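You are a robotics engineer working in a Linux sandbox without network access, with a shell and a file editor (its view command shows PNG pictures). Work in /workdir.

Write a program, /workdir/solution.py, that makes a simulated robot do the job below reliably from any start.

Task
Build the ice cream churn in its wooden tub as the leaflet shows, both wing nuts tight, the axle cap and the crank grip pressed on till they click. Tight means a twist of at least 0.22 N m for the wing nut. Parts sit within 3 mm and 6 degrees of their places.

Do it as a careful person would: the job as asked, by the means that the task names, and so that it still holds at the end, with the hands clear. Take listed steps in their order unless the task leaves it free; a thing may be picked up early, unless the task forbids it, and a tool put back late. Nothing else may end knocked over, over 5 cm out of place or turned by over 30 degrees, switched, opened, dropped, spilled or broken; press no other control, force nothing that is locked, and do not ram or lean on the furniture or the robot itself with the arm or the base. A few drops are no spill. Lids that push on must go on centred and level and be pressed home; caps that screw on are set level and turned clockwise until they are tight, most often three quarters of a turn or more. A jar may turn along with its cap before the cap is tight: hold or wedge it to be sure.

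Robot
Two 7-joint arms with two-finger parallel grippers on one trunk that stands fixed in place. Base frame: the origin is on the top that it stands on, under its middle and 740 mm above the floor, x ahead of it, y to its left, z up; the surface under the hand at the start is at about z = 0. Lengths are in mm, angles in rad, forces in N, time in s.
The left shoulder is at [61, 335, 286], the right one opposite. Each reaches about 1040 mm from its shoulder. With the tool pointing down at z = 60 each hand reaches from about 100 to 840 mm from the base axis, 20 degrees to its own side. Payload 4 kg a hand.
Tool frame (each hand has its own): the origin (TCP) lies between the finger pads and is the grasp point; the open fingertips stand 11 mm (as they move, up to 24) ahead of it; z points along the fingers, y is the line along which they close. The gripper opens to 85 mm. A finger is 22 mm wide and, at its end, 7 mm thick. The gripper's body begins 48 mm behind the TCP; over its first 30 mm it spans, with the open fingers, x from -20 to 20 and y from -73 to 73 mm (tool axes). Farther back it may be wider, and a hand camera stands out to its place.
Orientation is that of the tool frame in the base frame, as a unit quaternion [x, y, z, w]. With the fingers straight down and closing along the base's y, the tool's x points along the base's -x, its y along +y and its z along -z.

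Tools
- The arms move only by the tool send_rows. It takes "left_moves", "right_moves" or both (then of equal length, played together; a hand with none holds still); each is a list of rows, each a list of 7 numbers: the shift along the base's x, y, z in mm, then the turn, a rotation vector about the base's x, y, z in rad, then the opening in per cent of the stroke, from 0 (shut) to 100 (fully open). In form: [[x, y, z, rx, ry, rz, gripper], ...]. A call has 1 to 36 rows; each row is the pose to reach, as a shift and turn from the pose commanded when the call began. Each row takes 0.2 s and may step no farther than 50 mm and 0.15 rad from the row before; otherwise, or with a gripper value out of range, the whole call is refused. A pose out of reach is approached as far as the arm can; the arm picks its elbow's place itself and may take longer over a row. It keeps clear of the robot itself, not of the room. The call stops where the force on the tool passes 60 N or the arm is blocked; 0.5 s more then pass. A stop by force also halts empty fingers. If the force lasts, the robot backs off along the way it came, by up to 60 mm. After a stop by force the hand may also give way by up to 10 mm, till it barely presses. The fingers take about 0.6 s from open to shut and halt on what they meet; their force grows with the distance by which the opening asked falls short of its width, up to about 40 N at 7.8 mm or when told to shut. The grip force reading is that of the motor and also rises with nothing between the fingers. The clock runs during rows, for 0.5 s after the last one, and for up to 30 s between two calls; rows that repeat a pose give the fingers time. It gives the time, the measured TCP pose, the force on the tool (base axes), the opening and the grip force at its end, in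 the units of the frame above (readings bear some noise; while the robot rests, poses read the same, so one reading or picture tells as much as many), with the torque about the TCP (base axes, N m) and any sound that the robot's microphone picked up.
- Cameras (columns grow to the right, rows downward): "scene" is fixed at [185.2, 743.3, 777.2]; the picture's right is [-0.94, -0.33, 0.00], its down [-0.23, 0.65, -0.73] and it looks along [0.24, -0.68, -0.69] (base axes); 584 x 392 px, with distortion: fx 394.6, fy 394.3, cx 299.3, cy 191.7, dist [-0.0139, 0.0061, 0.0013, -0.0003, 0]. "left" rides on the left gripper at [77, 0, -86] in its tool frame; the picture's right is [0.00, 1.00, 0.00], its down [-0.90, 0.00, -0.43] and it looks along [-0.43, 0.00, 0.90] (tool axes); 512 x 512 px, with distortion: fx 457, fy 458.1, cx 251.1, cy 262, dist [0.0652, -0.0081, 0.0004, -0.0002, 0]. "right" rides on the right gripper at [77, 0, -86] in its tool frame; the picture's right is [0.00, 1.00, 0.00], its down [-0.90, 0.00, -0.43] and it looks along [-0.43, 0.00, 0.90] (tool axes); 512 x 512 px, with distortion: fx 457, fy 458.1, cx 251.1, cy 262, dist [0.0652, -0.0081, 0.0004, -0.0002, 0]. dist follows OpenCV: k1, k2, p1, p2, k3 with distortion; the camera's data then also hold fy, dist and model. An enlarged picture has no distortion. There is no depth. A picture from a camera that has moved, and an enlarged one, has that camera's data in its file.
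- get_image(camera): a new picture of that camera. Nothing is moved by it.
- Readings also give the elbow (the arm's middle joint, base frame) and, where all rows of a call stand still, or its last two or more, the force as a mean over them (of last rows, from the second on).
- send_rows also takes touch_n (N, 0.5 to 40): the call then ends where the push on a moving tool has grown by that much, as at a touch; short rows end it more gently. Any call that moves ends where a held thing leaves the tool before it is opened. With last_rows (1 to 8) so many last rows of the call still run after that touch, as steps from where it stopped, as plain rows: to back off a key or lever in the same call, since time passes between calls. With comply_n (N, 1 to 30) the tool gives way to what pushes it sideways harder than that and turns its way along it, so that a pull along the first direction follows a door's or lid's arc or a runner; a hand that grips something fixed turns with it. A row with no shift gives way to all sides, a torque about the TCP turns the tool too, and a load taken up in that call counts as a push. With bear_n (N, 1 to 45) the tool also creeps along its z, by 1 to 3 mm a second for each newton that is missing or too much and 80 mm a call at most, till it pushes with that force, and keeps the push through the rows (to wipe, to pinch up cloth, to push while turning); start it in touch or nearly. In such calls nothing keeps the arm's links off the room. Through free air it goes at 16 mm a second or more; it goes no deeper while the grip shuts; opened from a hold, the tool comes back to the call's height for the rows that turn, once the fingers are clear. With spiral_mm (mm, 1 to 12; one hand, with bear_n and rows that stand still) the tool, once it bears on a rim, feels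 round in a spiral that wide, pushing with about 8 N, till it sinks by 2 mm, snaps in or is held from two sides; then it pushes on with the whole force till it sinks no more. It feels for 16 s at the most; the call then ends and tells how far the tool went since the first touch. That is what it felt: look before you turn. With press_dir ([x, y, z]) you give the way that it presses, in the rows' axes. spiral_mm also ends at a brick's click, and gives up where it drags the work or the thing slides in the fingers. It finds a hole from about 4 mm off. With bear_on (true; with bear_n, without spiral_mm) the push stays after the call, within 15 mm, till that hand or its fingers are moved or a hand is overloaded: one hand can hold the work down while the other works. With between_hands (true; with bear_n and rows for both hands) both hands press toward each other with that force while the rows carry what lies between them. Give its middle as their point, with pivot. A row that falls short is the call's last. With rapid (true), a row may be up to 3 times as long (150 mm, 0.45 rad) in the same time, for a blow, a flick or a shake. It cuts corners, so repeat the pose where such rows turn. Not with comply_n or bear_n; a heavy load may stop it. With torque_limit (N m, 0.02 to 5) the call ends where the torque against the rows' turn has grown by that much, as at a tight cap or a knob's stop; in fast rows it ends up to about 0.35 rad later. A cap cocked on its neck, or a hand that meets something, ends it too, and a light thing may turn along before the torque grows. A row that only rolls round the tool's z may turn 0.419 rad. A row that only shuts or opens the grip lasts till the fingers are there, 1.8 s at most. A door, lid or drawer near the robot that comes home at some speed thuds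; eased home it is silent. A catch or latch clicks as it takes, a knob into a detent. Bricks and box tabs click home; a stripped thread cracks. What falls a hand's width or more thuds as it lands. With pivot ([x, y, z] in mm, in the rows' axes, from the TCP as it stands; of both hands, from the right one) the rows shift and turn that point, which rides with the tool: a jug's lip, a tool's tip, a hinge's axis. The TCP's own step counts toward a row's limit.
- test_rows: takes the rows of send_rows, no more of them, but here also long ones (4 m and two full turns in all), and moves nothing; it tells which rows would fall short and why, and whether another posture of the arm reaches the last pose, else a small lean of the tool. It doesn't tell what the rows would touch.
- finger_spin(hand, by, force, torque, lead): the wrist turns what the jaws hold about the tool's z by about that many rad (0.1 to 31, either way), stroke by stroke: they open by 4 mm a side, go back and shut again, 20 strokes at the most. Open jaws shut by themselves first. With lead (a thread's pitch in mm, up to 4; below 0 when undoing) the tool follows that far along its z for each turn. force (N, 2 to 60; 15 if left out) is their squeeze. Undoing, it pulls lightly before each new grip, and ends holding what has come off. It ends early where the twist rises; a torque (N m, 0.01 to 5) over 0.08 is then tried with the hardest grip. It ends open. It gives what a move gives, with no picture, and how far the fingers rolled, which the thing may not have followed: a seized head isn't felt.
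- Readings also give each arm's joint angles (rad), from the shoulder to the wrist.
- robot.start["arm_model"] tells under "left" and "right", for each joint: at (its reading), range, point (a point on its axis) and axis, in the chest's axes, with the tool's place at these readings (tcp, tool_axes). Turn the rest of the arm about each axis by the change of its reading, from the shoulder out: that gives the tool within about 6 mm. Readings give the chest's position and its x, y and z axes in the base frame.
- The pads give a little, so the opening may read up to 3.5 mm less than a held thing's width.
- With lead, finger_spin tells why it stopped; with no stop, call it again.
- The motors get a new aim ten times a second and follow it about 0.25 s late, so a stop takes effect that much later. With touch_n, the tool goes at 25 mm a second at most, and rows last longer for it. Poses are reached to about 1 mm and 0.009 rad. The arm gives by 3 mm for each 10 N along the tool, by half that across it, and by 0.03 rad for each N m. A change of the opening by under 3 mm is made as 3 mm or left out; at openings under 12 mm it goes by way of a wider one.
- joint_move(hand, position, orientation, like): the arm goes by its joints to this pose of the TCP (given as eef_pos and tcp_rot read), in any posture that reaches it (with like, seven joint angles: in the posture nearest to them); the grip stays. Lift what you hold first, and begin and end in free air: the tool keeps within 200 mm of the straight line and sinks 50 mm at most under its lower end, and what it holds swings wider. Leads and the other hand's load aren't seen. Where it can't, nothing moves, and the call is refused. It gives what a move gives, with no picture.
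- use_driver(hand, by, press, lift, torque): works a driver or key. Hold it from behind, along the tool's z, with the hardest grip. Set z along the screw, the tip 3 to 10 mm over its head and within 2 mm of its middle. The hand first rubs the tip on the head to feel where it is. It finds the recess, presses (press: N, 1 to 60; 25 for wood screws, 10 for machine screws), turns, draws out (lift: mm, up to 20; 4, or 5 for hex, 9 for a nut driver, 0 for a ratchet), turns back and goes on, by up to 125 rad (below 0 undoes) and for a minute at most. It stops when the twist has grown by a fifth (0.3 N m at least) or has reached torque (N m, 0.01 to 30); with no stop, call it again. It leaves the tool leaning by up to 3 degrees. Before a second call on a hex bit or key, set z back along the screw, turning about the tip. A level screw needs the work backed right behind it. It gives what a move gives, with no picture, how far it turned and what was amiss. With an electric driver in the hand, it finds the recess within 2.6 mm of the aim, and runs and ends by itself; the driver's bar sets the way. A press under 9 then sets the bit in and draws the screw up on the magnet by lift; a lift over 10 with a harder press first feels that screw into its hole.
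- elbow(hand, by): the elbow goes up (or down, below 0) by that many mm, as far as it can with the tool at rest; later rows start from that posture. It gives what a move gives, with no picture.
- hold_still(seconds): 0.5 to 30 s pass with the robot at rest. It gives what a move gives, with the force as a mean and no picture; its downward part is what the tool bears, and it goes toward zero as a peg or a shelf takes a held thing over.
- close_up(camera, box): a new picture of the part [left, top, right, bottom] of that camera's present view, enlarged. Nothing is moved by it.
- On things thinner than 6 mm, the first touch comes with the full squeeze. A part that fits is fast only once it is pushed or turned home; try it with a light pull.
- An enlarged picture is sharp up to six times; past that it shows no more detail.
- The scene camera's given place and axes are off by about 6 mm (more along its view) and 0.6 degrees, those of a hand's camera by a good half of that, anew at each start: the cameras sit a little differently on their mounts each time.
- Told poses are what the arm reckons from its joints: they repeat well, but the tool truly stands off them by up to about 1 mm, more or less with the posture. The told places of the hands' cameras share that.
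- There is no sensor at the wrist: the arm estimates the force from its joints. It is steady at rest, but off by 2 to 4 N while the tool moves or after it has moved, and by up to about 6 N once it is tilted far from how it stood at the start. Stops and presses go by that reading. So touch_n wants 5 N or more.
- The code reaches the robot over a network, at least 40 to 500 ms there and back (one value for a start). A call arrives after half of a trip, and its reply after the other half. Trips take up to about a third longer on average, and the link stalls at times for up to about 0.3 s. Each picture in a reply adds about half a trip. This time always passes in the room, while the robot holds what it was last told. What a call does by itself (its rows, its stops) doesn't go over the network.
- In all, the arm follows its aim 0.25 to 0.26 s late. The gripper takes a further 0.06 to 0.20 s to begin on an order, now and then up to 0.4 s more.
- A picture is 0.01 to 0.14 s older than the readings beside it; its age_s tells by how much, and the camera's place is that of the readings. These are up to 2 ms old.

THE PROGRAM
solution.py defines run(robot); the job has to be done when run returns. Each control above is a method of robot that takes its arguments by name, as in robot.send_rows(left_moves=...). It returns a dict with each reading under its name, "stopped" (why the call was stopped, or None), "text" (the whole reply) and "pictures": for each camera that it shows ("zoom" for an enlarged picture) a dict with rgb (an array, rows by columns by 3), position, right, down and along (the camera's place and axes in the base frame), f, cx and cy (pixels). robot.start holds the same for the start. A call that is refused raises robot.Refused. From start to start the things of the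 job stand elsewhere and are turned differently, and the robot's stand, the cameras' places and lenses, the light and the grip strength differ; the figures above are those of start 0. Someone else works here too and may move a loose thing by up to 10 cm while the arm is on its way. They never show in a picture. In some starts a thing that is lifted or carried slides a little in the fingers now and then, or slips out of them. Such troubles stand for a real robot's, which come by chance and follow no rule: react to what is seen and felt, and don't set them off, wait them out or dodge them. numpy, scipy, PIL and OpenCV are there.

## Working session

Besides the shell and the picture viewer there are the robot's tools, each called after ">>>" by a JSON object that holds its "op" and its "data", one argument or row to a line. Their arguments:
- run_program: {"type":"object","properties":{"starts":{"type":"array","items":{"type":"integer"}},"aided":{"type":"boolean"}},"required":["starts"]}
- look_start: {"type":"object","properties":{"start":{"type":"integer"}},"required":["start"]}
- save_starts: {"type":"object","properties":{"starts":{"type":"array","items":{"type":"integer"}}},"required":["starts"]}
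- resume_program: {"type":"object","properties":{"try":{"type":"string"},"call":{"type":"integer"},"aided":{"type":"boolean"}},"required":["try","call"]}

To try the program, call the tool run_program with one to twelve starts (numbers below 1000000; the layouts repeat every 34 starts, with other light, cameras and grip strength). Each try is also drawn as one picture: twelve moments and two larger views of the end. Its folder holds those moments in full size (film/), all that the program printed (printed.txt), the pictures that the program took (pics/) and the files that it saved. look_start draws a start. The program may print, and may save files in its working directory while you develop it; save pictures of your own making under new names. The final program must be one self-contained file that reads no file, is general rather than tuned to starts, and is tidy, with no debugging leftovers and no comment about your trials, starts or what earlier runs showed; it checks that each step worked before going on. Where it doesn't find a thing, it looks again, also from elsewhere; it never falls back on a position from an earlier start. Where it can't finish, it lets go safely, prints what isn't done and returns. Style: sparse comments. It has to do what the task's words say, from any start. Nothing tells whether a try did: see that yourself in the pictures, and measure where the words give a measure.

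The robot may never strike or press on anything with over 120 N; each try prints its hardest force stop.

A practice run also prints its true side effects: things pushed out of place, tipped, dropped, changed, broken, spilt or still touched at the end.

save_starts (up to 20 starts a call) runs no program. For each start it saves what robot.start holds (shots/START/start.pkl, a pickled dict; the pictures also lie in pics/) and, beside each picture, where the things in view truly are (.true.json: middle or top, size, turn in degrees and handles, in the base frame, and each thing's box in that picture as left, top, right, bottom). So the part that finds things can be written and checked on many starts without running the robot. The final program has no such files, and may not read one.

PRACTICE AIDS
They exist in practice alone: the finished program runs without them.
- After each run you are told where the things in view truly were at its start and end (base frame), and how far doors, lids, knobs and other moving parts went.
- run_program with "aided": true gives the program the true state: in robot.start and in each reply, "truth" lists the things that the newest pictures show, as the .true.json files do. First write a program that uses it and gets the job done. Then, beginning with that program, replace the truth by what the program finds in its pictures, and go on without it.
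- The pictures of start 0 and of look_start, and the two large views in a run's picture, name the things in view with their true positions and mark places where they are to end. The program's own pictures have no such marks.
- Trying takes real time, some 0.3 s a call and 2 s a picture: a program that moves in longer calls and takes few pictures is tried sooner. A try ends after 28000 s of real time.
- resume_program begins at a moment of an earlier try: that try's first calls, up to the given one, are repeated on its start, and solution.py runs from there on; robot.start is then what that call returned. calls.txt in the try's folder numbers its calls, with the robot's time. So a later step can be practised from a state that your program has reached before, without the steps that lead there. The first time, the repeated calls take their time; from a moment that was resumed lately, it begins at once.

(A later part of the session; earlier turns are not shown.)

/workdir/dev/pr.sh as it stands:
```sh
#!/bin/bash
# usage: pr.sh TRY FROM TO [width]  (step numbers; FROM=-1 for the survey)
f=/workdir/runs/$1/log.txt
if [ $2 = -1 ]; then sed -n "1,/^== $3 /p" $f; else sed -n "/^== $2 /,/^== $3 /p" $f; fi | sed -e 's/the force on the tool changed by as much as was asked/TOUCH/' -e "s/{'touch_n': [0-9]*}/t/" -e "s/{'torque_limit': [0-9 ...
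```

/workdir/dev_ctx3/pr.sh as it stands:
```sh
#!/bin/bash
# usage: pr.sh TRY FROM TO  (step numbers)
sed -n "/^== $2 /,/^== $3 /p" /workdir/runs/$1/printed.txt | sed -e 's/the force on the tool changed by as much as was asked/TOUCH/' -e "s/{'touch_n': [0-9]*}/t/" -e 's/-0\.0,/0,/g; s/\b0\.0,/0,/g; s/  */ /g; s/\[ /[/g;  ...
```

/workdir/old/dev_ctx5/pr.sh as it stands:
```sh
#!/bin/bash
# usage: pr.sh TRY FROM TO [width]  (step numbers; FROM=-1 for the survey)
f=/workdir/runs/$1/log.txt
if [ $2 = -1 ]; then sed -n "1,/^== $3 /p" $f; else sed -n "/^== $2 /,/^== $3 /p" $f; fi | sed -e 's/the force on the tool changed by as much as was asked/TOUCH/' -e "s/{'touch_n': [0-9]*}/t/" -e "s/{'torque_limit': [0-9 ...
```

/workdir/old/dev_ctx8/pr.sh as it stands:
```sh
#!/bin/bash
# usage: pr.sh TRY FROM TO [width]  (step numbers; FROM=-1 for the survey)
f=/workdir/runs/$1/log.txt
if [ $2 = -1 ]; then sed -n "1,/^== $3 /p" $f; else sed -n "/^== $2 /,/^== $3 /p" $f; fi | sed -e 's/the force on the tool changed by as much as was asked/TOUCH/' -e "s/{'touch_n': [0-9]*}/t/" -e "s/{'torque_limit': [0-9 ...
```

View /workdir/runs/031_start11/film.png

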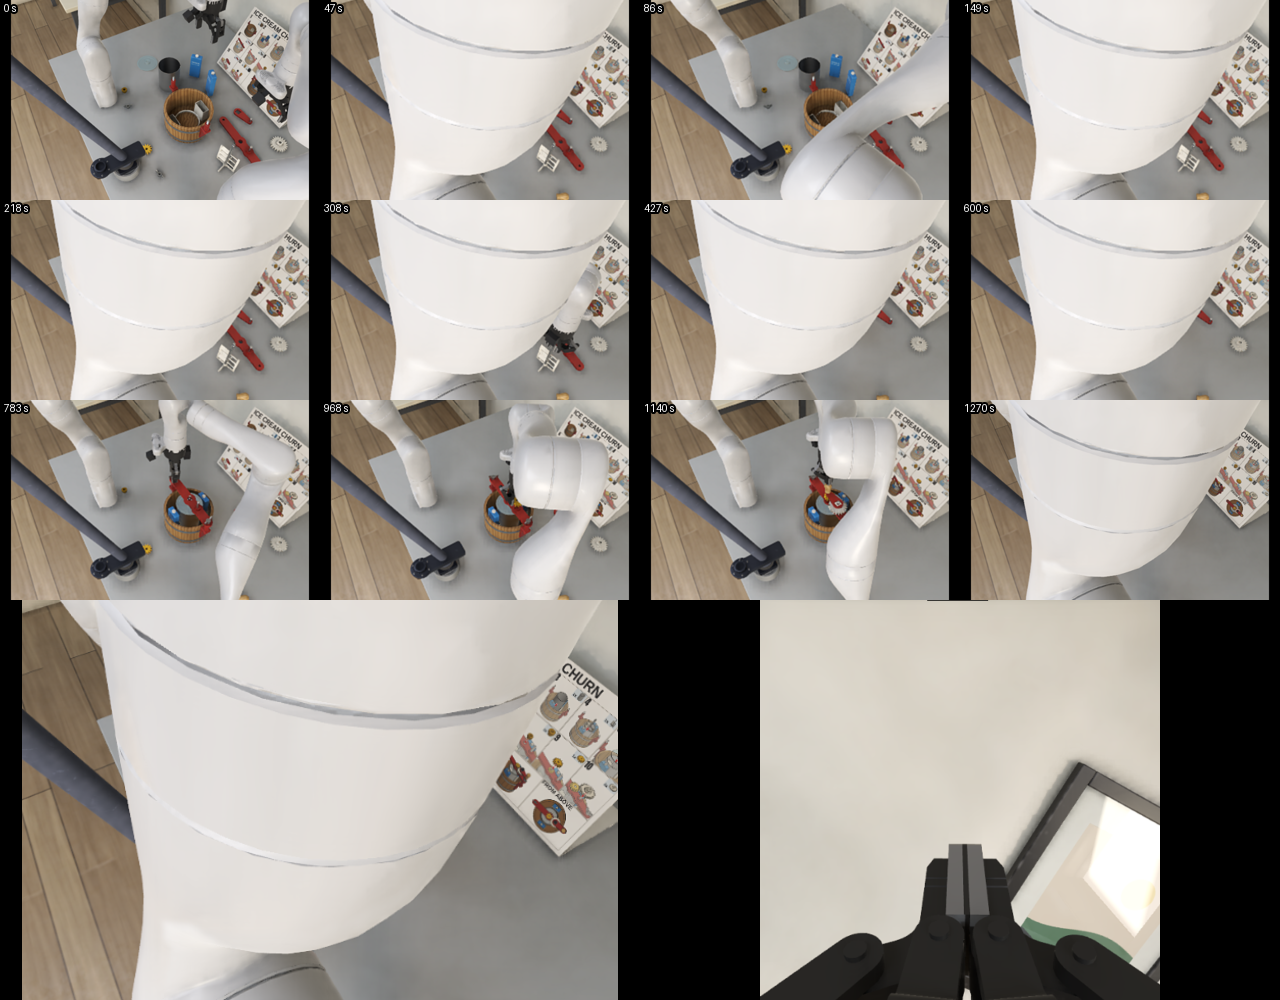

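```bash
cd /workdir; bash dev/pr.sh 031_start7 8 9 170 | head -120
```

```text
== 8 bush
 plan bush left cost=3.2 w=25 tilt=0/0 from [623 340 0 0 0 -15.] to [344 -1 160 0 0 -60.] cpu=60
740 #429 approach l [0,0,0,0.0] tcp=[344.3 113.1 251.3] F=[0,-0.4,-0.6] w=40.8 
 [128] locate_approach bush d=[0.6 0.1 0 0 0 0] sc=0.45>0.83/158 at [623.4 339.7 0 0 0 -15] true-est=[-0.4 0.3 0] yaw=-86.0 tilt=0
 rel=1.11
752 #435 approach l [-11.1,-43.4,-67.8,-0.0] tcp=[623.4 339.3 78] F=[0.1,-0.3,0.4] w=40.8 
 [129] approach bush d=[0 0 0 0 0 -0.3] sc=0.69>0.70/171 at [623.4 339.7 0 0 0 -15.3] true-est=[-0.4 0.3 0] yaw=-86.0 tilt=0
754 #437 approach l [0.1,0.2,-42.3,-0.0] t tcp=[623.5 340.4 35.5] F=[-0.2,-0.3,1.5] w=40.8 
755 #438 pick l [0,0,0,0.0] tcp=[623.5 340.3 35.5] F=[-0.2,-0.6,1.7] w=23.2 
757 #439 lift_clear l [0.1,0.2,29.9,-0.0] t part=[623.4 339.7 30.8] F=[0.5,-0.7,-1.0] w=23.2 
 [130] measure_hold bush d=[0 0 -0.2 0 -0.2 0] sc=0.59>0.68/137 at [623.3 339.8 31 0.3 -0.1 -15.4] true-est=[-0.3 0.3 0] yaw=-84.0 tilt=0
760 #441 swing l J part=[391.2 26.2 210.4] F=[0.3,0.8,0.7] w=23.2 
 [131] measure_hold bush d=[0 0 0 0 -0.2 0] sc=0.77>0.77/137 at [391.3 26.2 210.4 0.3 -0.1 -59.8] true-est=[0.8 -0.2 -0.4] yaw=-128.0 tilt=0
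 [132] track_churn bridge d=[-0.6 -0.3 0 0 0 0.1] sc=0.71>0.84/296 at [344.4 -1 160 0 0 -90.2] true-est=[0.6 1 -0.5] yaw=-90.0 tilt=0
 [133] pinpoint paddle d=[-0.8 1.7 0 0 0 -0.3] sc=0.20>0.46/29 at [342.6 0.1 16.5 0 0 -29.7] true-est=[1.4 -0.1 0] yaw=-30.0 tilt=0
 [134] pinpoint bridge d=[-1.4 0.2 0 0 0 0] sc=0.24>0.46/20 at [343 -0.8 160 0 0 -90.2] true-est=[2 0.8 -0.5] yaw=-90.0 tilt=0
763 #446 aim l [-48.7,-26.2,-0.1,-0.0] part=[342.3 -0.5 209.3] F=[1.2,-0.1,-0.3] w=23.2 
 [135] measure_hold bush d=[0 0 0 0 -0.1 0] sc=0.69>0.69/137 at [342.4 -0.4 209.3 -0.1 0 -60.1] true-est=[0.6 0.4 -0.3] yaw=-128.0 tilt=1
765 #448 enter l [0,0.2,-17.5,0.0] t part=[342.6 0.5 191.9] F=[-0.3,0.5,2.0] w=23.2 
767 #449 enter l [-0.1,-0.4,-8.5,0.0] t part=[342.9 0.2 183.7] F=[0.1,-1.2,0.5] w=23.2 
768 #450 enter l [0.2,-1.0,-9.7,-0.0] t part=[343.1 -0.6 173.4] F=[-0.4,0,0.5] w=23.2 
770 #451 enter l [0,-0.1,-8.2,0.0] t part=[343.4 -0.5 169.9] F=[-0.4,0.1,2.5] w=23.2 TOUCH 
771 #452 enter l [-0.2,-0.1,3.1,0.0] part=[342.6 -1.7 172.5] F=[-0.1,-0.3,0.0] w=23.2 
772 #453 enter l [0.5,0.5,-7.3,-0.0] t part=[342.9 -0.5 169.8] F=[-0.2,0.3,2.3] w=23.2 TOUCH 
774 #454 enter l [-0.3,0.2,3.2,0.7] part=[343 -1.2 173.1] F=[1.0,0,-0.5] w=23.2 
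776 #455 enter l [-0.1,0.3,-7.6,-0.0] t part=[343.4 -1.1 170.1] F=[0.2,-0.8,2.4] w=23.2 TOUCH 
777 #456 enter l [-0.1,0.2,2.9,0.0] part=[342.7 -0.6 172.5] F=[0.5,-1.4,1.7] w=23.2 
779 #457 enter l [0.3,-0.2,-7.3,0.0] t part=[343.5 -0.7 169.8] F=[-0.9,-0.4,2.3] w=23.2 TOUCH 
780 #458 enter l [-0.9,-0.5,3.2,-0.0] part=[342.3 -1.1 172.5] F=[-0.2,0.5,-0.5] w=23.2 
782 #459 enter l [0.2,0,-7.3,-0.0] t part=[342.2 -0.9 170] F=[0.5,0.2,1.7] w=23.2 TOUCH 
783 #460 enter l [1.4,0.6,3.0,0.0] part=[343.1 -1 173.1] F=[-0.4,0.1,-0.7] w=23.2 
784 #461 enter l [0.2,0.4,-7.6,-0.0] t part=[343.6 -0.6 169.6] F=[-0.4,0,0.3] w=23.2 TOUCH 
786 #462 enter l [-0.4,-0.9,3.4,-0.0] part=[343.4 -2.2 173.2] F=[-0.6,0.4,0.1] w=23.2 
788 #463 enter l [0.1,0.3,-7.6,0.0] t part=[343.3 -1.3 169.9] F=[0.2,-0.4,1.2] w=23.2 TOUCH 
788 #464 enter l [-0.7,1.2,3.1,0.0] part=[342.9 -0.1 173.1] F=[-0.4,-0.4,0.4] w=23.2 
790 #465 enter l [-0.2,-0.2,-7.6,-0.0] t part=[342.7 0 169.8] F=[0.2,0.5,1.8] w=23.2 TOUCH 
792 #466 enter l [0,-2.0,3.2,-0.0] part=[342.6 -1.6 173.1] F=[1.1,0.3,-0.1] w=23.2 
793 #467 enter l [0.2,-0.1,-7.6,0.0] t part=[342.9 -2.3 169.8] F=[-0.1,-0.7,1.9] w=23.2 TOUCH 
794 #468 enter l [0.5,2.5,3.2,0.0] part=[343 0 172.9] F=[-0.7,-1.4,-0.6] w=23.2 
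796 #469 enter l [0.1,0.1,-7.5,0.0] t part=[343.2 0.1 169.9] F=[0,0.9,0.8] w=23.2 TOUCH 
797 #470 enter l [1.0,-1.4,3.1,0.0] part=[344 -1.1 172.8] F=[0.1,-0.3,-0.3] w=23.2 
799 #471 enter l [0.1,-0.1,-7.4,0.0] t part=[343.8 -0.9 169.7] F=[-0.4,0.6,0.6] w=23.2 TOUCH 
800 #472 enter l [-2.3,0.4,3.3,0.0] part=[341.7 -1.5 173.1] F=[0.6,0,-0.6] w=23.2 
802 #473 enter l [-0.1,0.5,-7.6,0.0] t part=[342 -0.8 169.8] F=[-0.9,-0.4,1.1] w=23.2 TOUCH 
!! TROUBLE Trouble the bush does not go in ['insert','enter']
804 #474 lift_clear l [0,-0.3,30.0,-0.0] t part=[341.6 -1 200.3] F=[0.5,-0.2,-1.2] w=23.2 
808 #475 swing l J part=[335.3 16.3 315.4] F=[0,-0.8,-1.5] w=23.2 
 [136] measure_tub tub d=[0.2 0.9 0 0 0 0.1] sc=0.73>0.82/167 at [344.4 0.6 0 0 0 -89.8] true-est=[0.6 0.4 -0.1] yaw=-90.0 tilt=0
814 #477 swing l J part=[390.1 29.3 208.9] F=[-0.1,-0.5,0.3] w=23.2 
 [137] measure_hold bush d=[0 0 -0.2 0 0 0] sc=0.70>0.77/137 at [390.1 29.3 209.1 0.1 0.2 -59.8] true-est=[-0.1 -0.3 -0.1] yaw=-128.0 tilt=1
 [138] track_churn bridge d=[1.6 -0.9 0 0 0 -0.1] sc=0.18>0.84/306 at [344.7 -0.8 160 0 0 -90.2] true-est=[0.3 0.8 -0.5] yaw=-90.0 tilt=0
 [139] pinpoint paddle d=[-1 -0.4 0 0 0 0.7] sc=0.22>0.54/28 at [343.3 -0.3 16.5 0 0 -29] true-est=[0.7 0.3 0] yaw=-30.0 tilt=0
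 [140] pinpoint bridge d=[-0.3 0.5 0 0 0 0] sc=0.23>0.41/20 at [344.4 -0.3 160 0 0 -90.2] true-est=[0.6 0.3 -0.5] yaw=-90.0 tilt=0
817 #482 aim l [-46.9,-29.3,0.6,-0.0] part=[343.1 -0.5 210.3] F=[0.3,0.1,0.7] w=23.2 
 [141] measure_hold bush d=[0 0 0 0 0 -0.] sc=0.70>0.70/137 at [343 -0.5 210.3 0.1 -0.2 -59.8] true-est=[0 -0.5 -0.3] yaw=-128.0 tilt=1
819 #484 enter l [0.2,0.2,-18.3,-0.0] t part=[343.5 -0.7 191.8] F=[-0.5,-0.8,1.4] w=23.2 
821 #485 enter l [-0.2,0.2,-8.4,-0.0] t part=[343 0.2 183.2] F=[1.5,-0.3,-0.2] w=23.2 
822 #486 enter l [1.1,-0.3,-9.4,-0.0] t part=[344.4 -0.8 174.3] F=[0,0.1,0.8] w=23.2 
824 #487 enter l [0,0.1,-8.8,-0.0] t part=[344.5 -0.1 165.4] F=[-0.1,-0.8,1.5] w=23.2 
825 #488 settle l [-0.1,0.1,-6.9,0.0] t part=[344.6 -0.1 160.1] F=[-0.7,-1.0,4.6] w=23.2 
826 #489 back_off l [0,0,0,0.0] tcp=[345.2 0.2 194.2] F=[0.2,-0.1,1.4] w=31.2 
827 #490 back_off l [0.3,0.1,24.3,-0.0] tcp=[345 0.3 218.3] F=[0.8,-1.3,-0.6] w=31.2 
 [142] measure bush d=[-0.1 -0.2 0.3 0.2 -0.2 0.2] sc=0.64>0.76/151 at [344.5 -0.3 160.4 0.5 -0.4 -60.2] true-est=[0.6 0.3 -0.4] yaw=-128.0 tilt=0
829 #492 lift_clear l [-0.2,0,30.2,0.0] t tcp=[345.3 0.9 248.3] F=[0.1,-0.6,0.6] w=31.2 
== 9 small gear
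```

>>> {"op": "run_program", "data": {
  "starts": [15,16,17,18,19,20,21,22,23,24,25,26],
  "aided": true
}}

```text
start 15: the program ran to its end; ended at 959 s after 633 calls; force stops 0; side effects: none; picture: runs/032_start15/film.png
truly, at the start (base frame, mm): freezer block middle [334.0, 161.0, 66.0], turned -116.0 degrees; freezer block middle [348.0, 64.0, 66.0], turned -32.0 degrees; cream can middle [277.0, 266.0, 64.0], turned 159.0 degrees; churn paddle middle [359.0, -20.0, 86.0], turned -97.0 degrees; clear churn cover middle [439.0, 505.0, 11.0], turned 179.0 degrees; churn bridge middle [338.0, -227.0, 26.0], turned -102.0 degrees; brass bush middle [385.0, 227.0, 9.0], turned -135.0 degrees; small gear middle [326.0, 452.0, 5.0], turned 151.0 degrees; large gear middle [143.0, -166.0, 11.0], turned 40.0 degrees; crank arm middle [453.0, -189.0, 15.0], turned 129.0 degrees; axle cap middle [260.0, -116.0, 8.0], turned -5.0 degrees; wooden crank grip middle [207.0, -310.0, 12.0], turned 150.0 degrees; leaflet middle [561.0, 151.0, 133.0], turned -89.0 degrees; churn tub middle [195.0, 50.0, 90.0], turned -90.0 degrees
truly, at the end (base frame, mm): freezer block middle [261.0, 50.0, 78.0], turned 90.0 degrees; freezer block middle [349.0, 64.0, 66.0], turned -31.0 degrees; cream can middle [277.0, 266.0, 64.0], turned 159.0 degrees; churn paddle middle [359.0, -20.0, 86.0], turned -97.0 degrees; clear churn cover middle [439.0, 505.0, 11.0], turned 179.0 degrees; churn bridge middle [338.0, -227.0, 26.0], turned -102.0 degrees; brass bush middle [385.0, 227.0, 9.0], turned -135.0 degrees; small gear middle [326.0, 452.0, 5.0], turned 151.0 degrees; large gear middle [143.0, -166.0, 11.0], turned 40.0 degrees; crank arm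 middle [453.0, -189.0, 15.0], turned 129.0 degrees; axle cap middle [260.0, -116.0, 8.0], turned -5.0 degrees
Trouble: [136s] the freezer block left the fingers.
Trouble: [312s] the freezer block does not sit right.
Trouble: [357s] the freezer block does not sit right.
Trouble: [411s] the freezer block does not sit right.
Trouble: [457s] the freezer block does not sit right.
Trouble: [512s] the freezer block does not sit right.
Trouble: [566s] the freezer block does not sit right.
Trouble: [612s] the freezer block does not sit right.
Trouble: [666s] the freezer block does not sit right.
Trouble: [720s] the freezer block does not sit right.
Trouble: [767s] the freezer block does not sit right.
Trouble: [812s] the freezer block does not sit right.
Trouble: [858s] the freezer block does not sit right.
Trouble: [901s] the freezer block does not go home.
Trouble: [950s] the freezer block does not sit right.
Trouble: [950s] the freezer block could not be built in.
gave up at freezer block

start 16: the program ran to its end; ended at 1405 s after 708 calls; force stops 0; side effects: none; picture: runs/032_start16/film.png
truly, at the start (base frame, mm): freezer block middle [387.0, -36.0, 66.0], turned -128.0 degrees; freezer block middle [501.0, -39.0, 66.0], turned 72.0 degrees; cream can middle [542.0, -142.0, 64.0], turned 9.0 degrees; churn paddle middle [345.0, -402.0, 86.0], turned -58.0 degrees; clear churn cover middle [327.0, 93.0, 11.0], turned -135.0 degrees; churn bridge middle [473.0, -550.0, 26.0], turned -76.0 degrees; brass bush middle [508.0, 237.0, 9.0], turned -154.0 degrees; small gear middle [209.0, -121.0, 5.0], turned 172.0 degrees; large gear middle [93.0, -461.0, 11.0], turned -74.0 degrees; crank arm middle [515.0, -290.0, 15.0], turned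 71.0 degrees; wing nut middle [528.0, 34.0, 9.0], turned 13.0 degrees; wing nut middle [150.0, -365.0, 9.0], turned -55.0 degrees; axle cap middle [213.0, -259.0, 8.0], turned 68.0 degrees; wooden crank grip middle [209.0, -499.0, 12.0], turned -137.0 degrees; churn tub middle [345.0, -200.0, 90.0], turned -90.0 degrees; leaflet middle [752.0, -241.0, 133.0], turned -91.0 degrees
truly, at the end (base frame, mm): freezer block middle [412.0, -200.0, 78.0], turned -91.0 degrees; freezer block middle [281.0, -201.0, 78.0], turned 90.0 degrees; cream can middle [346.0, -200.0, 76.0], turned -21.0 degrees; churn paddle middle [347.0, -200.0, 102.0], turned -89.0 degrees; clear churn cover middle [347.0, -200.0, 145.0], turned -165.0 degrees; churn bridge middle [345.0, -200.0, 185.0], turned -90.0 degrees; small gear middle [347.0, -200.0, 183.0], turned 175.0 degrees; large gear middle [346.0, -249.0, 189.0], turned -179.0 degrees; crank arm middle [345.0, -276.0, 206.0], turned -91.0 degrees; wing nut middle [345.0, -312.0, 179.0], turned 80.0 degrees; wing nut middle [346.0, -88.0, 179.0], turned -165.0 degrees; axle cap middle [345.0, -248.0, 209.0], turned 112.0 degrees; wooden crank grip middle [344.0, -312.0, 219.0], turned -153.0 degrees
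done

start 17: the program ran to its end; ended at 268 s after 171 calls; force stops 0; side effects: none; picture: runs/032_start17/film.png
truly, at the start (base frame, mm): freezer block middle [317.0, 245.0, 66.0], turned -97.0 degrees; freezer block middle [178.0, 84.0, 66.0], turned 131.0 degrees; cream can middle [530.0, -337.0, 64.0], turned 167.0 degrees; churn paddle middle [671.0, 160.0, 86.0], turned 89.0 degrees; clear churn cover middle [481.0, 129.0, 11.0], turned -121.0 degrees; churn bridge middle [916.0, 66.0, 26.0], turned 28.0 degrees; brass bush middle [273.0, -62.0, 9.0], turned -83.0 degrees; small gear middle [547.0, -211.0, 5.0], turned 55.0 degrees; large gear middle [985.0, -88.0, 11.0], turned 39.0 degrees; crank arm middle [872.0, -75.0, 15.0], turned -88.0 degrees; wing nut middle [650.0, 77.0, 9.0], turned 27.0 degrees; wing nut middle [723.0, -212.0, 9.0], turned -121.0 degrees; axle cap middle [668.0, -224.0, 8.0], turned -52.0 degrees; wooden crank grip middle [744.0, -339.0, 12.0], turned -116.0 degrees; churn tub middle [600.0, -55.0, 90.0], turned 0.0 degrees; leaflet middle [619.0, 334.0, 133.0], turned -1.0 degrees
truly, at the end (base frame, mm): freezer block middle [577.0, 2.0, 78.0], turned -179.0 degrees; freezer block middle [578.0, -130.0, 78.0], turned 1.0 degrees; cream can middle [530.0, -337.0, 64.0], turned 167.0 degrees; churn paddle middle [671.0, 160.0, 86.0], turned 89.0 degrees; clear churn cover middle [481.0, 129.0, 11.0], turned -121.0 degrees; churn bridge middle [916.0, 66.0, 26.0], turned 28.0 degrees; brass bush middle [273.0, -62.0, 9.0], turned -83.0 degrees; small gear middle [547.0, -211.0, 5.0], turned 55.0 degrees; large gear middle [985.0, -88.0, 11.0], turned 39.0 degrees; crank arm middle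 [872.0, -75.0, 15.0], turned -88.0 degrees; wing nut middle [650.0, 77.0, 9.0], turned 27.0 degrees; wing nut middle [723.0, -212.0, 9.0], turned -121.0 degrees; axle cap middle [668.0, -224.0, 8.0], turned -52.0 degrees; wooden crank grip middle [744.0, -339.0, 12.0], turned -116.0 degrees
Trouble: [212s] the cream can can't be taken from where it is.
Trouble: [216s] the cream can can't be taken from where it is.
Trouble: [221s] the cream can can't be taken from where it is.
Trouble: [226s] the cream can can't be taken from where it is.
Trouble: [230s] the cream can can't be taken from where it is.
Trouble: [234s] the cream can can't be taken from where it is.
Trouble: [239s] the cream can can't be taken from where it is.
Trouble: [242s] the cream can can't be taken from where it is.
Trouble: [245s] the cream can can't be taken from where it is.
Trouble: [249s] the cream can can't be taken from where it is.
Trouble: [252s] the cream can can't be taken from where it is.
Trouble: [255s] the cream can can't be taken from where it is.
Trouble: [258s] the cream can can't be taken from where it is.
Trouble: [262s] the cream can can't be taken from where it is.
Trouble: [265s] the cream can can't be taken from where it is.
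Trouble: [268s] the cream can can't be taken from where it is.

start 18: the program ran to its end; ended at 1484 s after 816 calls; force stops 0; side effects: none; picture: runs/032_start18/film.png
truly, at the start (base frame, mm): freezer block middle [343.0, 186.0, 66.0], turned 106.0 degrees; freezer block middle [509.0, 243.0, 66.0], turned 24.0 degrees; cream can middle [326.0, 86.0, 64.0], turned 83.0 degrees; churn paddle middle [767.0, -67.0, 86.0], turned -151.0 degrees; clear churn cover middle [175.0, -53.0, 11.0], turned -59.0 degrees; churn bridge middle [919.0, 96.0, 26.0], turned 166.0 degrees; brass bush middle [278.0, -148.0, 9.0], turned -163.0 degrees; small gear middle [165.0, 321.0, 5.0], turned 41.0 degrees; large gear middle [954.0, -108.0, 11.0], turned 12.0 degrees; crank arm middle [711.0, 110.0, 15.0], turned 88.0 degrees; wing nut middle [477.0, -139.0, 9.0], turned 54.0 degrees; wing nut middle [738.0, -231.0, 9.0], turned 152.0 degrees; axle cap middle [661.0, 188.0, 8.0], turned 129.0 degrees; wooden crank grip middle [576.0, -223.0, 12.0], turned -29.0 degrees; leaflet middle [570.0, 397.0, 133.0], turned 3.0 degrees; churn tub middle [550.0, -5.0, 90.0], turned 0.0 degrees
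truly, at the end (base frame, mm): freezer block middle [549.0, 62.0, 78.0], turned -180.0 degrees; freezer block middle [550.0, -72.0, 78.0], turned 0.0 degrees; cream can middle [551.0, -5.0, 76.0], turned 143.0 degrees; churn paddle middle [551.0, -5.0, 102.0], turned -176.0 degrees; clear churn cover middle [551.0, -5.0, 145.0], turned 15.0 degrees; churn bridge middle [551.0, -6.0, 185.0], turned 0.0 degrees; brass bush middle [551.0, -5.0, 169.0], turned -140.0 degrees; small gear middle [551.0, -5.0, 183.0], turned -1.0 degrees; large gear middle [600.0, -5.0, 189.0], turned 90.0 degrees; crank arm middle [627.0, -6.0, 206.0], turned -2.0 degrees; wing nut middle [438.0, -6.0, 179.0], turned 121.0 degrees; wing nut middle [662.0, -5.0, 179.0], turned -69.0 degrees; axle cap middle [600.0, -5.0, 209.0], turned 54.0 degrees; wooden crank grip middle [663.0, -7.0, 219.0], turned 6.0 degrees
Trouble: [1013s] the bush does not sit right.
done

start 19: the program ran to its end; ended at 1329 s after 759 calls; force stops 0; side effects: none; picture: runs/032_start19/film.png
truly, at the start (base frame, mm): freezer block middle [453.0, 121.0, 66.0], turned -14.0 degrees; freezer block middle [234.0, 163.0, 66.0], turned -1.0 degrees; cream can middle [420.0, -185.0, 64.0], turned 106.0 degrees; churn paddle middle [659.0, -189.0, 86.0], turned -171.0 degrees; clear churn cover middle [350.0, 9.0, 11.0], turned -9.0 degrees; churn bridge middle [843.0, 150.0, 26.0], turned -174.0 degrees; brass bush middle [378.0, 123.0, 9.0], turned 144.0 degrees; small gear middle [202.0, -37.0, 5.0], turned -151.0 degrees; large gear middle [732.0, 15.0, 11.0], turned -2.0 degrees; crank arm middle [582.0, 193.0, 15.0], turned 71.0 degrees; wing nut middle [424.0, 202.0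, 9.0], turned 121.0 degrees; wing nut middle [876.0, -121.0, 9.0], turned -64.0 degrees; axle cap middle [677.0, 222.0, 8.0], turned 58.0 degrees; wooden crank grip middle [836.0, -20.0, 12.0], turned 36.0 degrees; leaflet middle [550.0, 399.0, 133.0], turned 0.0 degrees; churn tub middle [550.0, -5.0, 90.0], turned 0.0 degrees
truly, at the end (base frame, mm): freezer block middle [550.0, 60.0, 78.0], turned 0.0 degrees; freezer block middle [549.0, -70.0, 78.0], turned 0.0 degrees; cream can middle [550.0, -6.0, 76.0], turned 78.0 degrees; churn paddle middle [550.0, -5.0, 102.0], turned 178.0 degrees; clear churn cover middle [550.0, -5.0, 145.0], turned 7.0 degrees; churn bridge middle [550.0, -5.0, 185.0], turned 0.0 degrees; brass bush middle [550.0, -5.0, 169.0], turned 112.0 degrees; small gear middle [550.0, -5.0, 183.0], turned 89.0 degrees; large gear middle [599.0, -5.0, 189.0], turned -179.0 degrees; crank arm middle [627.0, -6.0, 206.0], turned -1.0 degrees; wing nut middle [662.0, -6.0, 179.0], turned 104.0 degrees; wing nut middle [438.0, -5.0, 179.0], turned 123.0 degrees; axle cap middle [599.0, -5.0, 209.0], turned 27.0 degrees; wooden crank grip middle [662.0, -6.0, 219.0], turned -125.0 degrees
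Trouble: [95s] the freezer block left the fingers.
Trouble: [354s] the bridge is not where it was.
Trouble: [723s] the wing nut left the fingers.
done

start 20: the program ran to its end; ended at 1290 s after 761 calls; force stops 0; side effects: none; picture: runs/032_start20/film.png
truly, at the start (base frame, mm): freezer block middle [725.0, -128.0, 66.0], turned -109.0 degrees; freezer block middle [604.0, -184.0, 66.0], turned 61.0 degrees; cream can middle [824.0, -188.0, 64.0], turned -109.0 degrees; churn paddle middle [298.0, -66.0, 86.0], turned -163.0 degrees; clear churn cover middle [993.0, 90.0, 11.0], turned 28.0 degrees; churn bridge middle [352.0, -198.0, 26.0], turned -176.0 degrees; brass bush middle [782.0, -17.0, 9.0], turned 95.0 degrees; small gear middle [718.0, 27.0, 5.0], turned -53.0 degrees; large gear middle [152.0, -74.0, 11.0], turned -3.0 degrees; crank arm middle [601.0, 184.0, 15.0], turned 56.0 degrees; wing nut middle [688.0, 195.0, 9.0], turned -68.0 degrees; wing nut middle [326.0, 173.0, 9.0], turned -51.0 degrees; axle cap middle [235.0, 112.0, 8.0], turned 161.0 degrees; wooden crank grip middle [180.0, 1.0, 12.0], turned -108.0 degrees; churn tub middle [550.0, 5.0, 90.0], turned -180.0 degrees; leaflet middle [503.0, -391.0, 133.0], turned 178.0 degrees
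truly, at the end (base frame, mm): freezer block middle [549.0, -62.0, 78.0], turned 179.0 degrees; freezer block middle [553.0, 70.0, 78.0], turned -1.0 degrees; cream can middle [551.0, 5.0, 76.0], turned -139.0 degrees; churn paddle middle [550.0, 5.0, 102.0], turned 179.0 degrees; clear churn cover middle [552.0, 4.0, 145.0], turned 104.0 degrees; churn bridge middle [551.0, 4.0, 185.0], turned 179.0 degrees; small gear middle [551.0, 5.0, 183.0], turned 179.0 degrees; large gear middle [502.0, 5.0, 189.0], turned -180.0 degrees; crank arm middle [475.0, 6.0, 207.0], turned 179.0 degrees; wing nut middle [439.0, 6.0, 179.0], turned -145.0 degrees; wing nut middle [663.0, 3.0, 179.0], turned 53.0 degrees; axle cap middle [502.0, 5.0, 209.0], turned 131.0 degrees; wooden crank grip middle [439.0, 6.0, 219.0], turned -100.0 degrees
Trouble: [826s] the bush needs another grasp.
done

start 21: the program ran to its end; ended at 1523 s after 954 calls; force stops 0; side effects: none; picture: runs/032_start21/film.png
truly, at the start (base frame, mm): freezer block middle [202.0, 126.0, 66.0], turned 176.0 degrees; freezer block middle [396.0, -135.0, 66.0], turned 125.0 degrees; cream can middle [317.0, 181.0, 64.0], turned -134.0 degrees; churn paddle middle [470.0, -243.0, 86.0], turned 3.0 degrees; clear churn cover middle [514.0, 187.0, 11.0], turned 156.0 degrees; churn bridge middle [339.0, -413.0, 26.0], turned 76.0 degrees; brass bush middle [388.0, 350.0, 9.0], turned 133.0 degrees; small gear middle [491.0, 337.0, 5.0], turned 56.0 degrees; large gear middle [62.0, -457.0, 11.0], turned 120.0 degrees; crank arm middle [206.0, -372.0, 15.0], turned -73.0 degrees; wing nut middle [385.0, 70.0, 9.0], turned -113.0 degrees; wing nut middle [91.0, -128.0,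 9.0], turned 108.0 degrees; axle cap middle [452.0, -130.0, 8.0], turned -89.0 degrees; wooden crank grip middle [434.0, -442.0, 12.0], turned -162.0 degrees; leaflet middle [647.0, -107.0, 133.0], turned -91.0 degrees; churn tub middle [245.0, -100.0, 90.0], turned -90.0 degrees
truly, at the end (base frame, mm): freezer block middle [312.0, -100.0, 78.0], turned 90.0 degrees; freezer block middle [178.0, -99.0, 78.0], turned 90.0 degrees; cream can middle [245.0, -100.0, 76.0], turned -164.0 degrees; churn paddle middle [246.0, -100.0, 102.0], turned -90.0 degrees; clear churn cover middle [246.0, -100.0, 145.0], turned 171.0 degrees; churn bridge middle [245.0, -99.0, 185.0], turned -90.0 degrees; small gear middle [245.0, -100.0, 183.0], turned -93.0 degrees; large gear middle [245.0, -147.0, 189.0], turned -89.0 degrees; crank arm middle [245.0, -175.0, 206.0], turned -91.0 degrees; wing nut middle [244.0, -212.0, 179.0], turned -76.0 degrees; wing nut middle [245.0, 12.0, 179.0], turned -164.0 degrees; axle cap middle [245.0, -147.0, 209.0], turned -119.0 degrees; wooden crank grip middle [244.0, -210.0, 219.0], turned 178.0 degrees
Trouble: [965s] the large gear does not go in.
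Trouble: [1002s] the large gear does not go in.
Trouble: [1038s] the large gear does not go in.
Trouble: [1104s] the large gear does not go in.
Trouble: [1139s] the large gear does not go in.
Trouble: [1174s] the large gear does not go in.
Trouble: [1239s] the large gear does not go in.
done

start 22: the program ran to its end; ended at 1336 s after 753 calls; force stops 0; side effects: none; picture: runs/032_start22/film.png
truly, at the start (base frame, mm): freezer block middle [578.0, 261.0, 66.0], turned 30.0 degrees; freezer block middle [559.0, 187.0, 66.0], turned 110.0 degrees; cream can middle [228.0, 116.0, 64.0], turned 120.0 degrees; churn paddle middle [109.0, -140.0, 86.0], turned 59.0 degrees; clear churn cover middle [380.0, 375.0, 11.0], turned 31.0 degrees; churn bridge middle [628.0, -465.0, 26.0], turned -7.0 degrees; brass bush middle [456.0, 169.0, 9.0], turned 176.0 degrees; small gear middle [354.0, 242.0, 5.0], turned -164.0 degrees; large gear middle [333.0, -361.0, 11.0], turned -1.0 degrees; crank arm middle [456.0, -301.0, 15.0], turned 32.0 degrees; wing nut middle [403.0, 66.0, 9.0], turned -102.0 degrees; wing nut middle [345.0, -424.0, 9.0], turned 161.0 degrees; axle cap middle [147.0, -291.0, 8.0], turned -2.0 degrees; wooden crank grip middle [179.0, -399.0, 12.0], turned -99.0 degrees; churn tub middle [345.0, -100.0, 90.0], turned -90.0 degrees; leaflet middle [747.0, -91.0, 133.0], turned -89.0 degrees
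truly, at the end (base frame, mm): freezer block middle [280.0, -101.0, 78.0], turned -90.0 degrees; freezer block middle [411.0, -100.0, 78.0], turned 90.0 degrees; cream can middle [345.0, -101.0, 76.0], turned 75.0 degrees; churn paddle middle [345.0, -100.0, 102.0], turned 150.0 degrees; clear churn cover middle [345.0, -101.0, 145.0], turned 15.0 degrees; churn bridge middle [345.0, -99.0, 185.0], turned -90.0 degrees; small gear middle [345.0, -101.0, 185.0], turned 151.0 degrees; large gear middle [345.0, -148.0, 196.0], turned 12.0 degrees; crank arm middle [456.0, -301.0, 15.0], turned 32.0 degrees; wing nut middle [344.0, 12.0, 179.0], turned -57.0 degrees; wing nut middle [345.0, -212.0, 179.0], turned -77.0 degrees; axle cap middle [147.0, -291.0, 8.0], turned -2.0 degrees; wooden crank grip middle [179.0, -399.0, 12.0], turned -99.0 degrees
Trouble: [899s] the large gear does not go in.
Trouble: [940s] the large gear does not go in.
Trouble: [942s] the large gear left the fingers.
Trouble: [1126s] not found: large gear.
Trouble: [1323s] not found: large gear.
Trouble: [1323s] the large gear could not be built in.
gave up at large gear

start 23: the program ran to its end; ended at 1240 s after 676 calls; force stops 0; side effects: none; picture: runs/032_start23/film.png
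truly, at the start (base frame, mm): freezer block middle [289.0, 453.0, 66.0], turned 174.0 degrees; freezer block middle [294.0, 369.0, 66.0], turned 137.0 degrees; cream can middle [413.0, 216.0, 64.0], turned -95.0 degrees; churn paddle middle [306.0, -246.0, 86.0], turned -98.0 degrees; clear churn cover middle [407.0, 356.0, 11.0], turned -82.0 degrees; churn bridge middle [565.0, -149.0, 26.0], turned -91.0 degrees; brass bush middle [302.0, 186.0, 9.0], turned 171.0 degrees; small gear middle [508.0, 265.0, 5.0], turned -126.0 degrees; large gear middle [668.0, -269.0, 11.0], turned 31.0 degrees; crank arm middle [84.0, -115.0, 15.0], turned 48.0 degrees; wing nut middle [516.0, 181.0, 9.0], turned -51.0 degrees; wing nut middle [467.0, -40.0, 9.0], turned 106.0 degrees; axle cap middle [168.0, -289.0, 8.0], turned 3.0 degrees; wooden crank grip middle [472.0, -254.0, 12.0], turned -18.0 degrees; churn tub middle [345.0, 0.0, 90.0], turned -90.0 degrees
truly, at the end (base frame, mm): freezer block middle [278.0, 0.0, 78.0], turned 90.0 degrees; freezer block middle [412.0, 1.0, 78.0], turned 90.0 degrees; cream can middle [346.0, 1.0, 76.0], turned -127.0 degrees; churn paddle middle [347.0, 2.0, 102.0], turned -87.0 degrees; clear churn cover middle [346.0, 1.0, 145.0], turned -157.0 degrees; churn bridge middle [345.0, 1.0, 185.0], turned -90.0 degrees; brass bush middle [346.0, 2.0, 169.0], turned 157.0 degrees; small gear middle [347.0, 2.0, 183.0], turned 176.0 degrees; large gear middle [346.0, -48.0, 189.0], turned -89.0 degrees; crank arm middle [345.0, -75.0, 206.0], turned -91.0 degrees; wing nut middle [345.0, -112.0, 179.0], turned 18.0 degrees; wing nut middle [345.0, 112.0, 179.0], turned -142.0 degrees; axle cap middle [345.0, -48.0, 209.0],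 turned 62.0 degrees; wooden crank grip middle [344.0, -111.0, 219.0], turned -130.0 degrees
done

start 24: the program ran to its end; ended at 1237 s after 735 calls; force stops 0; side effects: none; picture: runs/032_start24/film.png
truly, at the start (base frame, mm): freezer block middle [210.0, 186.0, 66.0], turned 40.0 degrees; freezer block middle [367.0, 245.0, 66.0], turned -131.0 degrees; cream can middle [406.0, -254.0, 64.0], turned -177.0 degrees; churn paddle middle [626.0, -213.0, 86.0], turned 156.0 degrees; clear churn cover middle [266.0, 72.0, 11.0], turned -102.0 degrees; churn bridge middle [682.0, 172.0, 26.0], turned 167.0 degrees; brass bush middle [200.0, -143.0, 9.0], turned -129.0 degrees; small gear middle [457.0, 207.0, 5.0], turned 126.0 degrees; large gear middle [809.0, -270.0, 11.0], turned -127.0 degrees; crank arm middle [829.0, -63.0, 15.0], turned -149.0 degrees; wing nut middle [325.0, -121.0, 9.0], turned -171.0 degrees; wing nut middle [846.0, 177.0, 9.0], turned -173.0 degrees; axle cap middle [543.0, -133.0, 8.0], turned 115.0 degrees; wooden crank grip middle [718.0, -146.0, 12.0], turned 175.0 degrees; churn tub middle [550.0, -5.0, 90.0], turned 0.0 degrees; leaflet middle [476.0, 397.0, 133.0], turned 3.0 degrees
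truly, at the end (base frame, mm): freezer block middle [550.0, -72.0, 78.0], turned 0.0 degrees; freezer block middle [551.0, 60.0, 78.0], turned 180.0 degrees; cream can middle [550.0, -5.0, 76.0], turned 155.0 degrees; churn paddle middle [550.0, -5.0, 102.0], turned 179.0 degrees; clear churn cover middle [550.0, -4.0, 145.0], turned -105.0 degrees; churn bridge middle [550.0, -5.0, 185.0], turned 0.0 degrees; brass bush middle [550.0, -4.0, 169.0], turned -66.0 degrees; small gear middle [550.0, -5.0, 183.0], turned 1.0 degrees; large gear middle [599.0, -5.0, 189.0], turned 91.0 degrees; crank arm middle [627.0, -5.0, 206.0], turned -1.0 degrees; wing nut middle [662.0, -6.0, 179.0], turned -69.0 degrees; wing nut middle [438.0, -5.0, 179.0], turned -69.0 degrees; axle cap middle [599.0, -5.0, 209.0], turned 116.0 degrees; wooden crank grip middle [662.0, -6.0, 219.0], turned 148.0 degrees
done

start 25: the program ran to its end; ended at 370 s after 179 calls; force stops 0; side effects: none; picture: runs/032_start25/film.png
truly, at the start (base frame, mm): freezer block middle [419.0, 1.0, 66.0], turned -166.0 degrees; freezer block middle [389.0, 144.0, 66.0], turned -89.0 degrees; cream can middle [197.0, 33.0, 64.0], turned 128.0 degrees; churn paddle middle [659.0, -289.0, 86.0], turned 71.0 degrees; clear churn cover middle [213.0, 249.0, 11.0], turned -75.0 degrees; churn bridge middle [688.0, -168.0, 26.0], turned -53.0 degrees; brass bush middle [108.0, -19.0, 9.0], turned 43.0 degrees; small gear middle [162.0, -74.0, 5.0], turned 13.0 degrees; large gear middle [487.0, -511.0, 11.0], turned -12.0 degrees; crank arm middle [484.0, -277.0, 15.0], turned 144.0 degrees; wing nut middle [129.0, -162.0, 9.0], turned -161.0 degrees; wing nut middle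 [454.0, -379.0, 9.0], turned -140.0 degrees; axle cap middle [593.0, -388.0, 8.0], turned -10.0 degrees; wooden crank grip middle [506.0, -101.0, 12.0], turned -132.0 degrees; leaflet middle [654.0, 110.0, 133.0], turned -41.0 degrees; churn tub middle [350.0, -145.0, 90.0], turned -45.0 degrees
truly, at the end (base frame, mm): freezer block middle [419.0, 1.0, 66.0], turned -166.0 degrees; freezer block middle [397.0, -99.0, 78.0], turned -45.0 degrees; cream can middle [197.0, 33.0, 64.0], turned 128.0 degrees; churn paddle middle [659.0, -289.0, 86.0], turned 71.0 degrees; clear churn cover middle [213.0, 249.0, 11.0], turned -75.0 degrees; churn bridge middle [688.0, -168.0, 26.0], turned -53.0 degrees; brass bush middle [108.0, -19.0, 9.0], turned 43.0 degrees; small gear middle [162.0, -74.0, 5.0], turned 13.0 degrees; large gear middle [487.0, -511.0, 11.0], turned -12.0 degrees; crank arm middle [484.0, -277.0, 15.0], turned 144.0 degrees; wing nut middle [129.0, -162.0, 9.0], turned -161.0 degrees; wing nut middle [454.0, -379.0, 9.0], turned -140.0 degrees; axle cap middle [593.0, -388.0, 8.0], turned -10.0 degrees; wooden crank grip middle [506.0, -101.0, 12.0], turned -132.0 degrees
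Trouble: [135s] the freezer block left the fingers.
Trouble: [254s] not found: freezer block.
Trouble: [361s] not found: freezer block.
Trouble: [361s] the freezer block could not be built in.
gave up at freezer block

start 26: the program ran to its end; ended at 1295 s after 722 calls; force stops 0; side effects: ic pinion is still touched; picture: runs/032_start26/film.png
truly, at the start (base frame, mm): freezer block middle [382.0, -32.0, 66.0], turned -166.0 degrees; freezer block middle [324.0, -14.0, 66.0], turned 32.0 degrees; cream can middle [186.0, -23.0, 64.0], turned -127.0 degrees; churn paddle middle [186.0, -386.0, 86.0], turned -154.0 degrees; clear churn cover middle [244.0, 175.0, 11.0], turned -97.0 degrees; churn bridge middle [771.0, -302.0, 26.0], turned 124.0 degrees; brass bush middle [170.0, -143.0, 9.0], turned 128.0 degrees; small gear middle [172.0, -265.0, 5.0], turned 175.0 degrees; large gear middle [611.0, -300.0, 11.0], turned 13.0 degrees; crank arm middle [485.0, -82.0, 15.0], turned 144.0 degrees; wing nut middle [35.0, -183.0, 9.0], turned -42.0 degrees; wing nut middle [443.0, -579.0, 9.0], turned 170.0 degrees; axle cap middle [741.0, -397.0, 8.0], turned 150.0 degrees; wooden crank grip middle [555.0, -203.0, 12.0], turned -61.0 degrees; leaflet middle [638.0, 61.0, 133.0], turned -43.0 degrees; churn tub middle [350.0, -216.0, 90.0], turned -45.0 degrees
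truly, at the end (base frame, mm): freezer block middle [322.0, -283.0, 78.0], turned 146.0 degrees; freezer block middle [396.0, -172.0, 78.0], turned -34.0 degrees; cream can middle [359.0, -229.0, 76.0], turned -56.0 degrees; churn paddle middle [359.0, -227.0, 102.0], turned -153.0 degrees; clear churn cover middle [359.0, -228.0, 145.0], turned -176.0 degrees; churn bridge middle [358.0, -227.0, 185.0], turned -34.0 degrees; brass bush middle [359.0, -227.0, 169.0], turned 129.0 degrees; small gear middle [319.0, -168.0, 215.0], turned -164.0 degrees; large gear middle [611.0, -300.0, 11.0], turned 13.0 degrees; crank arm middle [485.0, -82.0, 15.0], turned 144.0 degrees; wing nut middle [266.0, -165.0, 179.0], turned -50.0 degrees; wing nut middle [452.0, -291.0, 179.0], turned -89.0 degrees; axle cap middle [741.0, -397.0, 8.0], turned 150.0 degrees; wooden crank grip middle [555.0, -203.0, 12.0], turned -61.0 degrees; churn tub middle [359.0, -228.0, 90.0], turned -34.0 degrees; leaflet middle [638.0, 61.0, 133.0], turned -43.0 degrees
Trouble: [227s] the paddle needs another grasp.
Trouble: [857s] the fingers missed the small gear.
Trouble: [894s] the tub is not where it was.
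Trouble: [923s] the tub is not to be seen.
Trouble: [958s] the tub is not where it was.
Trouble: [980s] the tub is not to be seen.
Trouble: [1014s] the tub is not where it was.
Trouble: [1036s] the tub is not to be seen.
Trouble: [1074s] the tub is not where it was.
Trouble: [1095s] the tub is not to be seen.
Trouble: [1128s] the tub is not where it was.
Trouble: [1149s] the tub is not to be seen.
Trouble: [1183s] the tub is not where it was.
Trouble: [1204s] the tub is not to be seen.
Trouble: [1238s] the tub is not where it was.
Trouble: [1260s] the tub is not to be seen.
```

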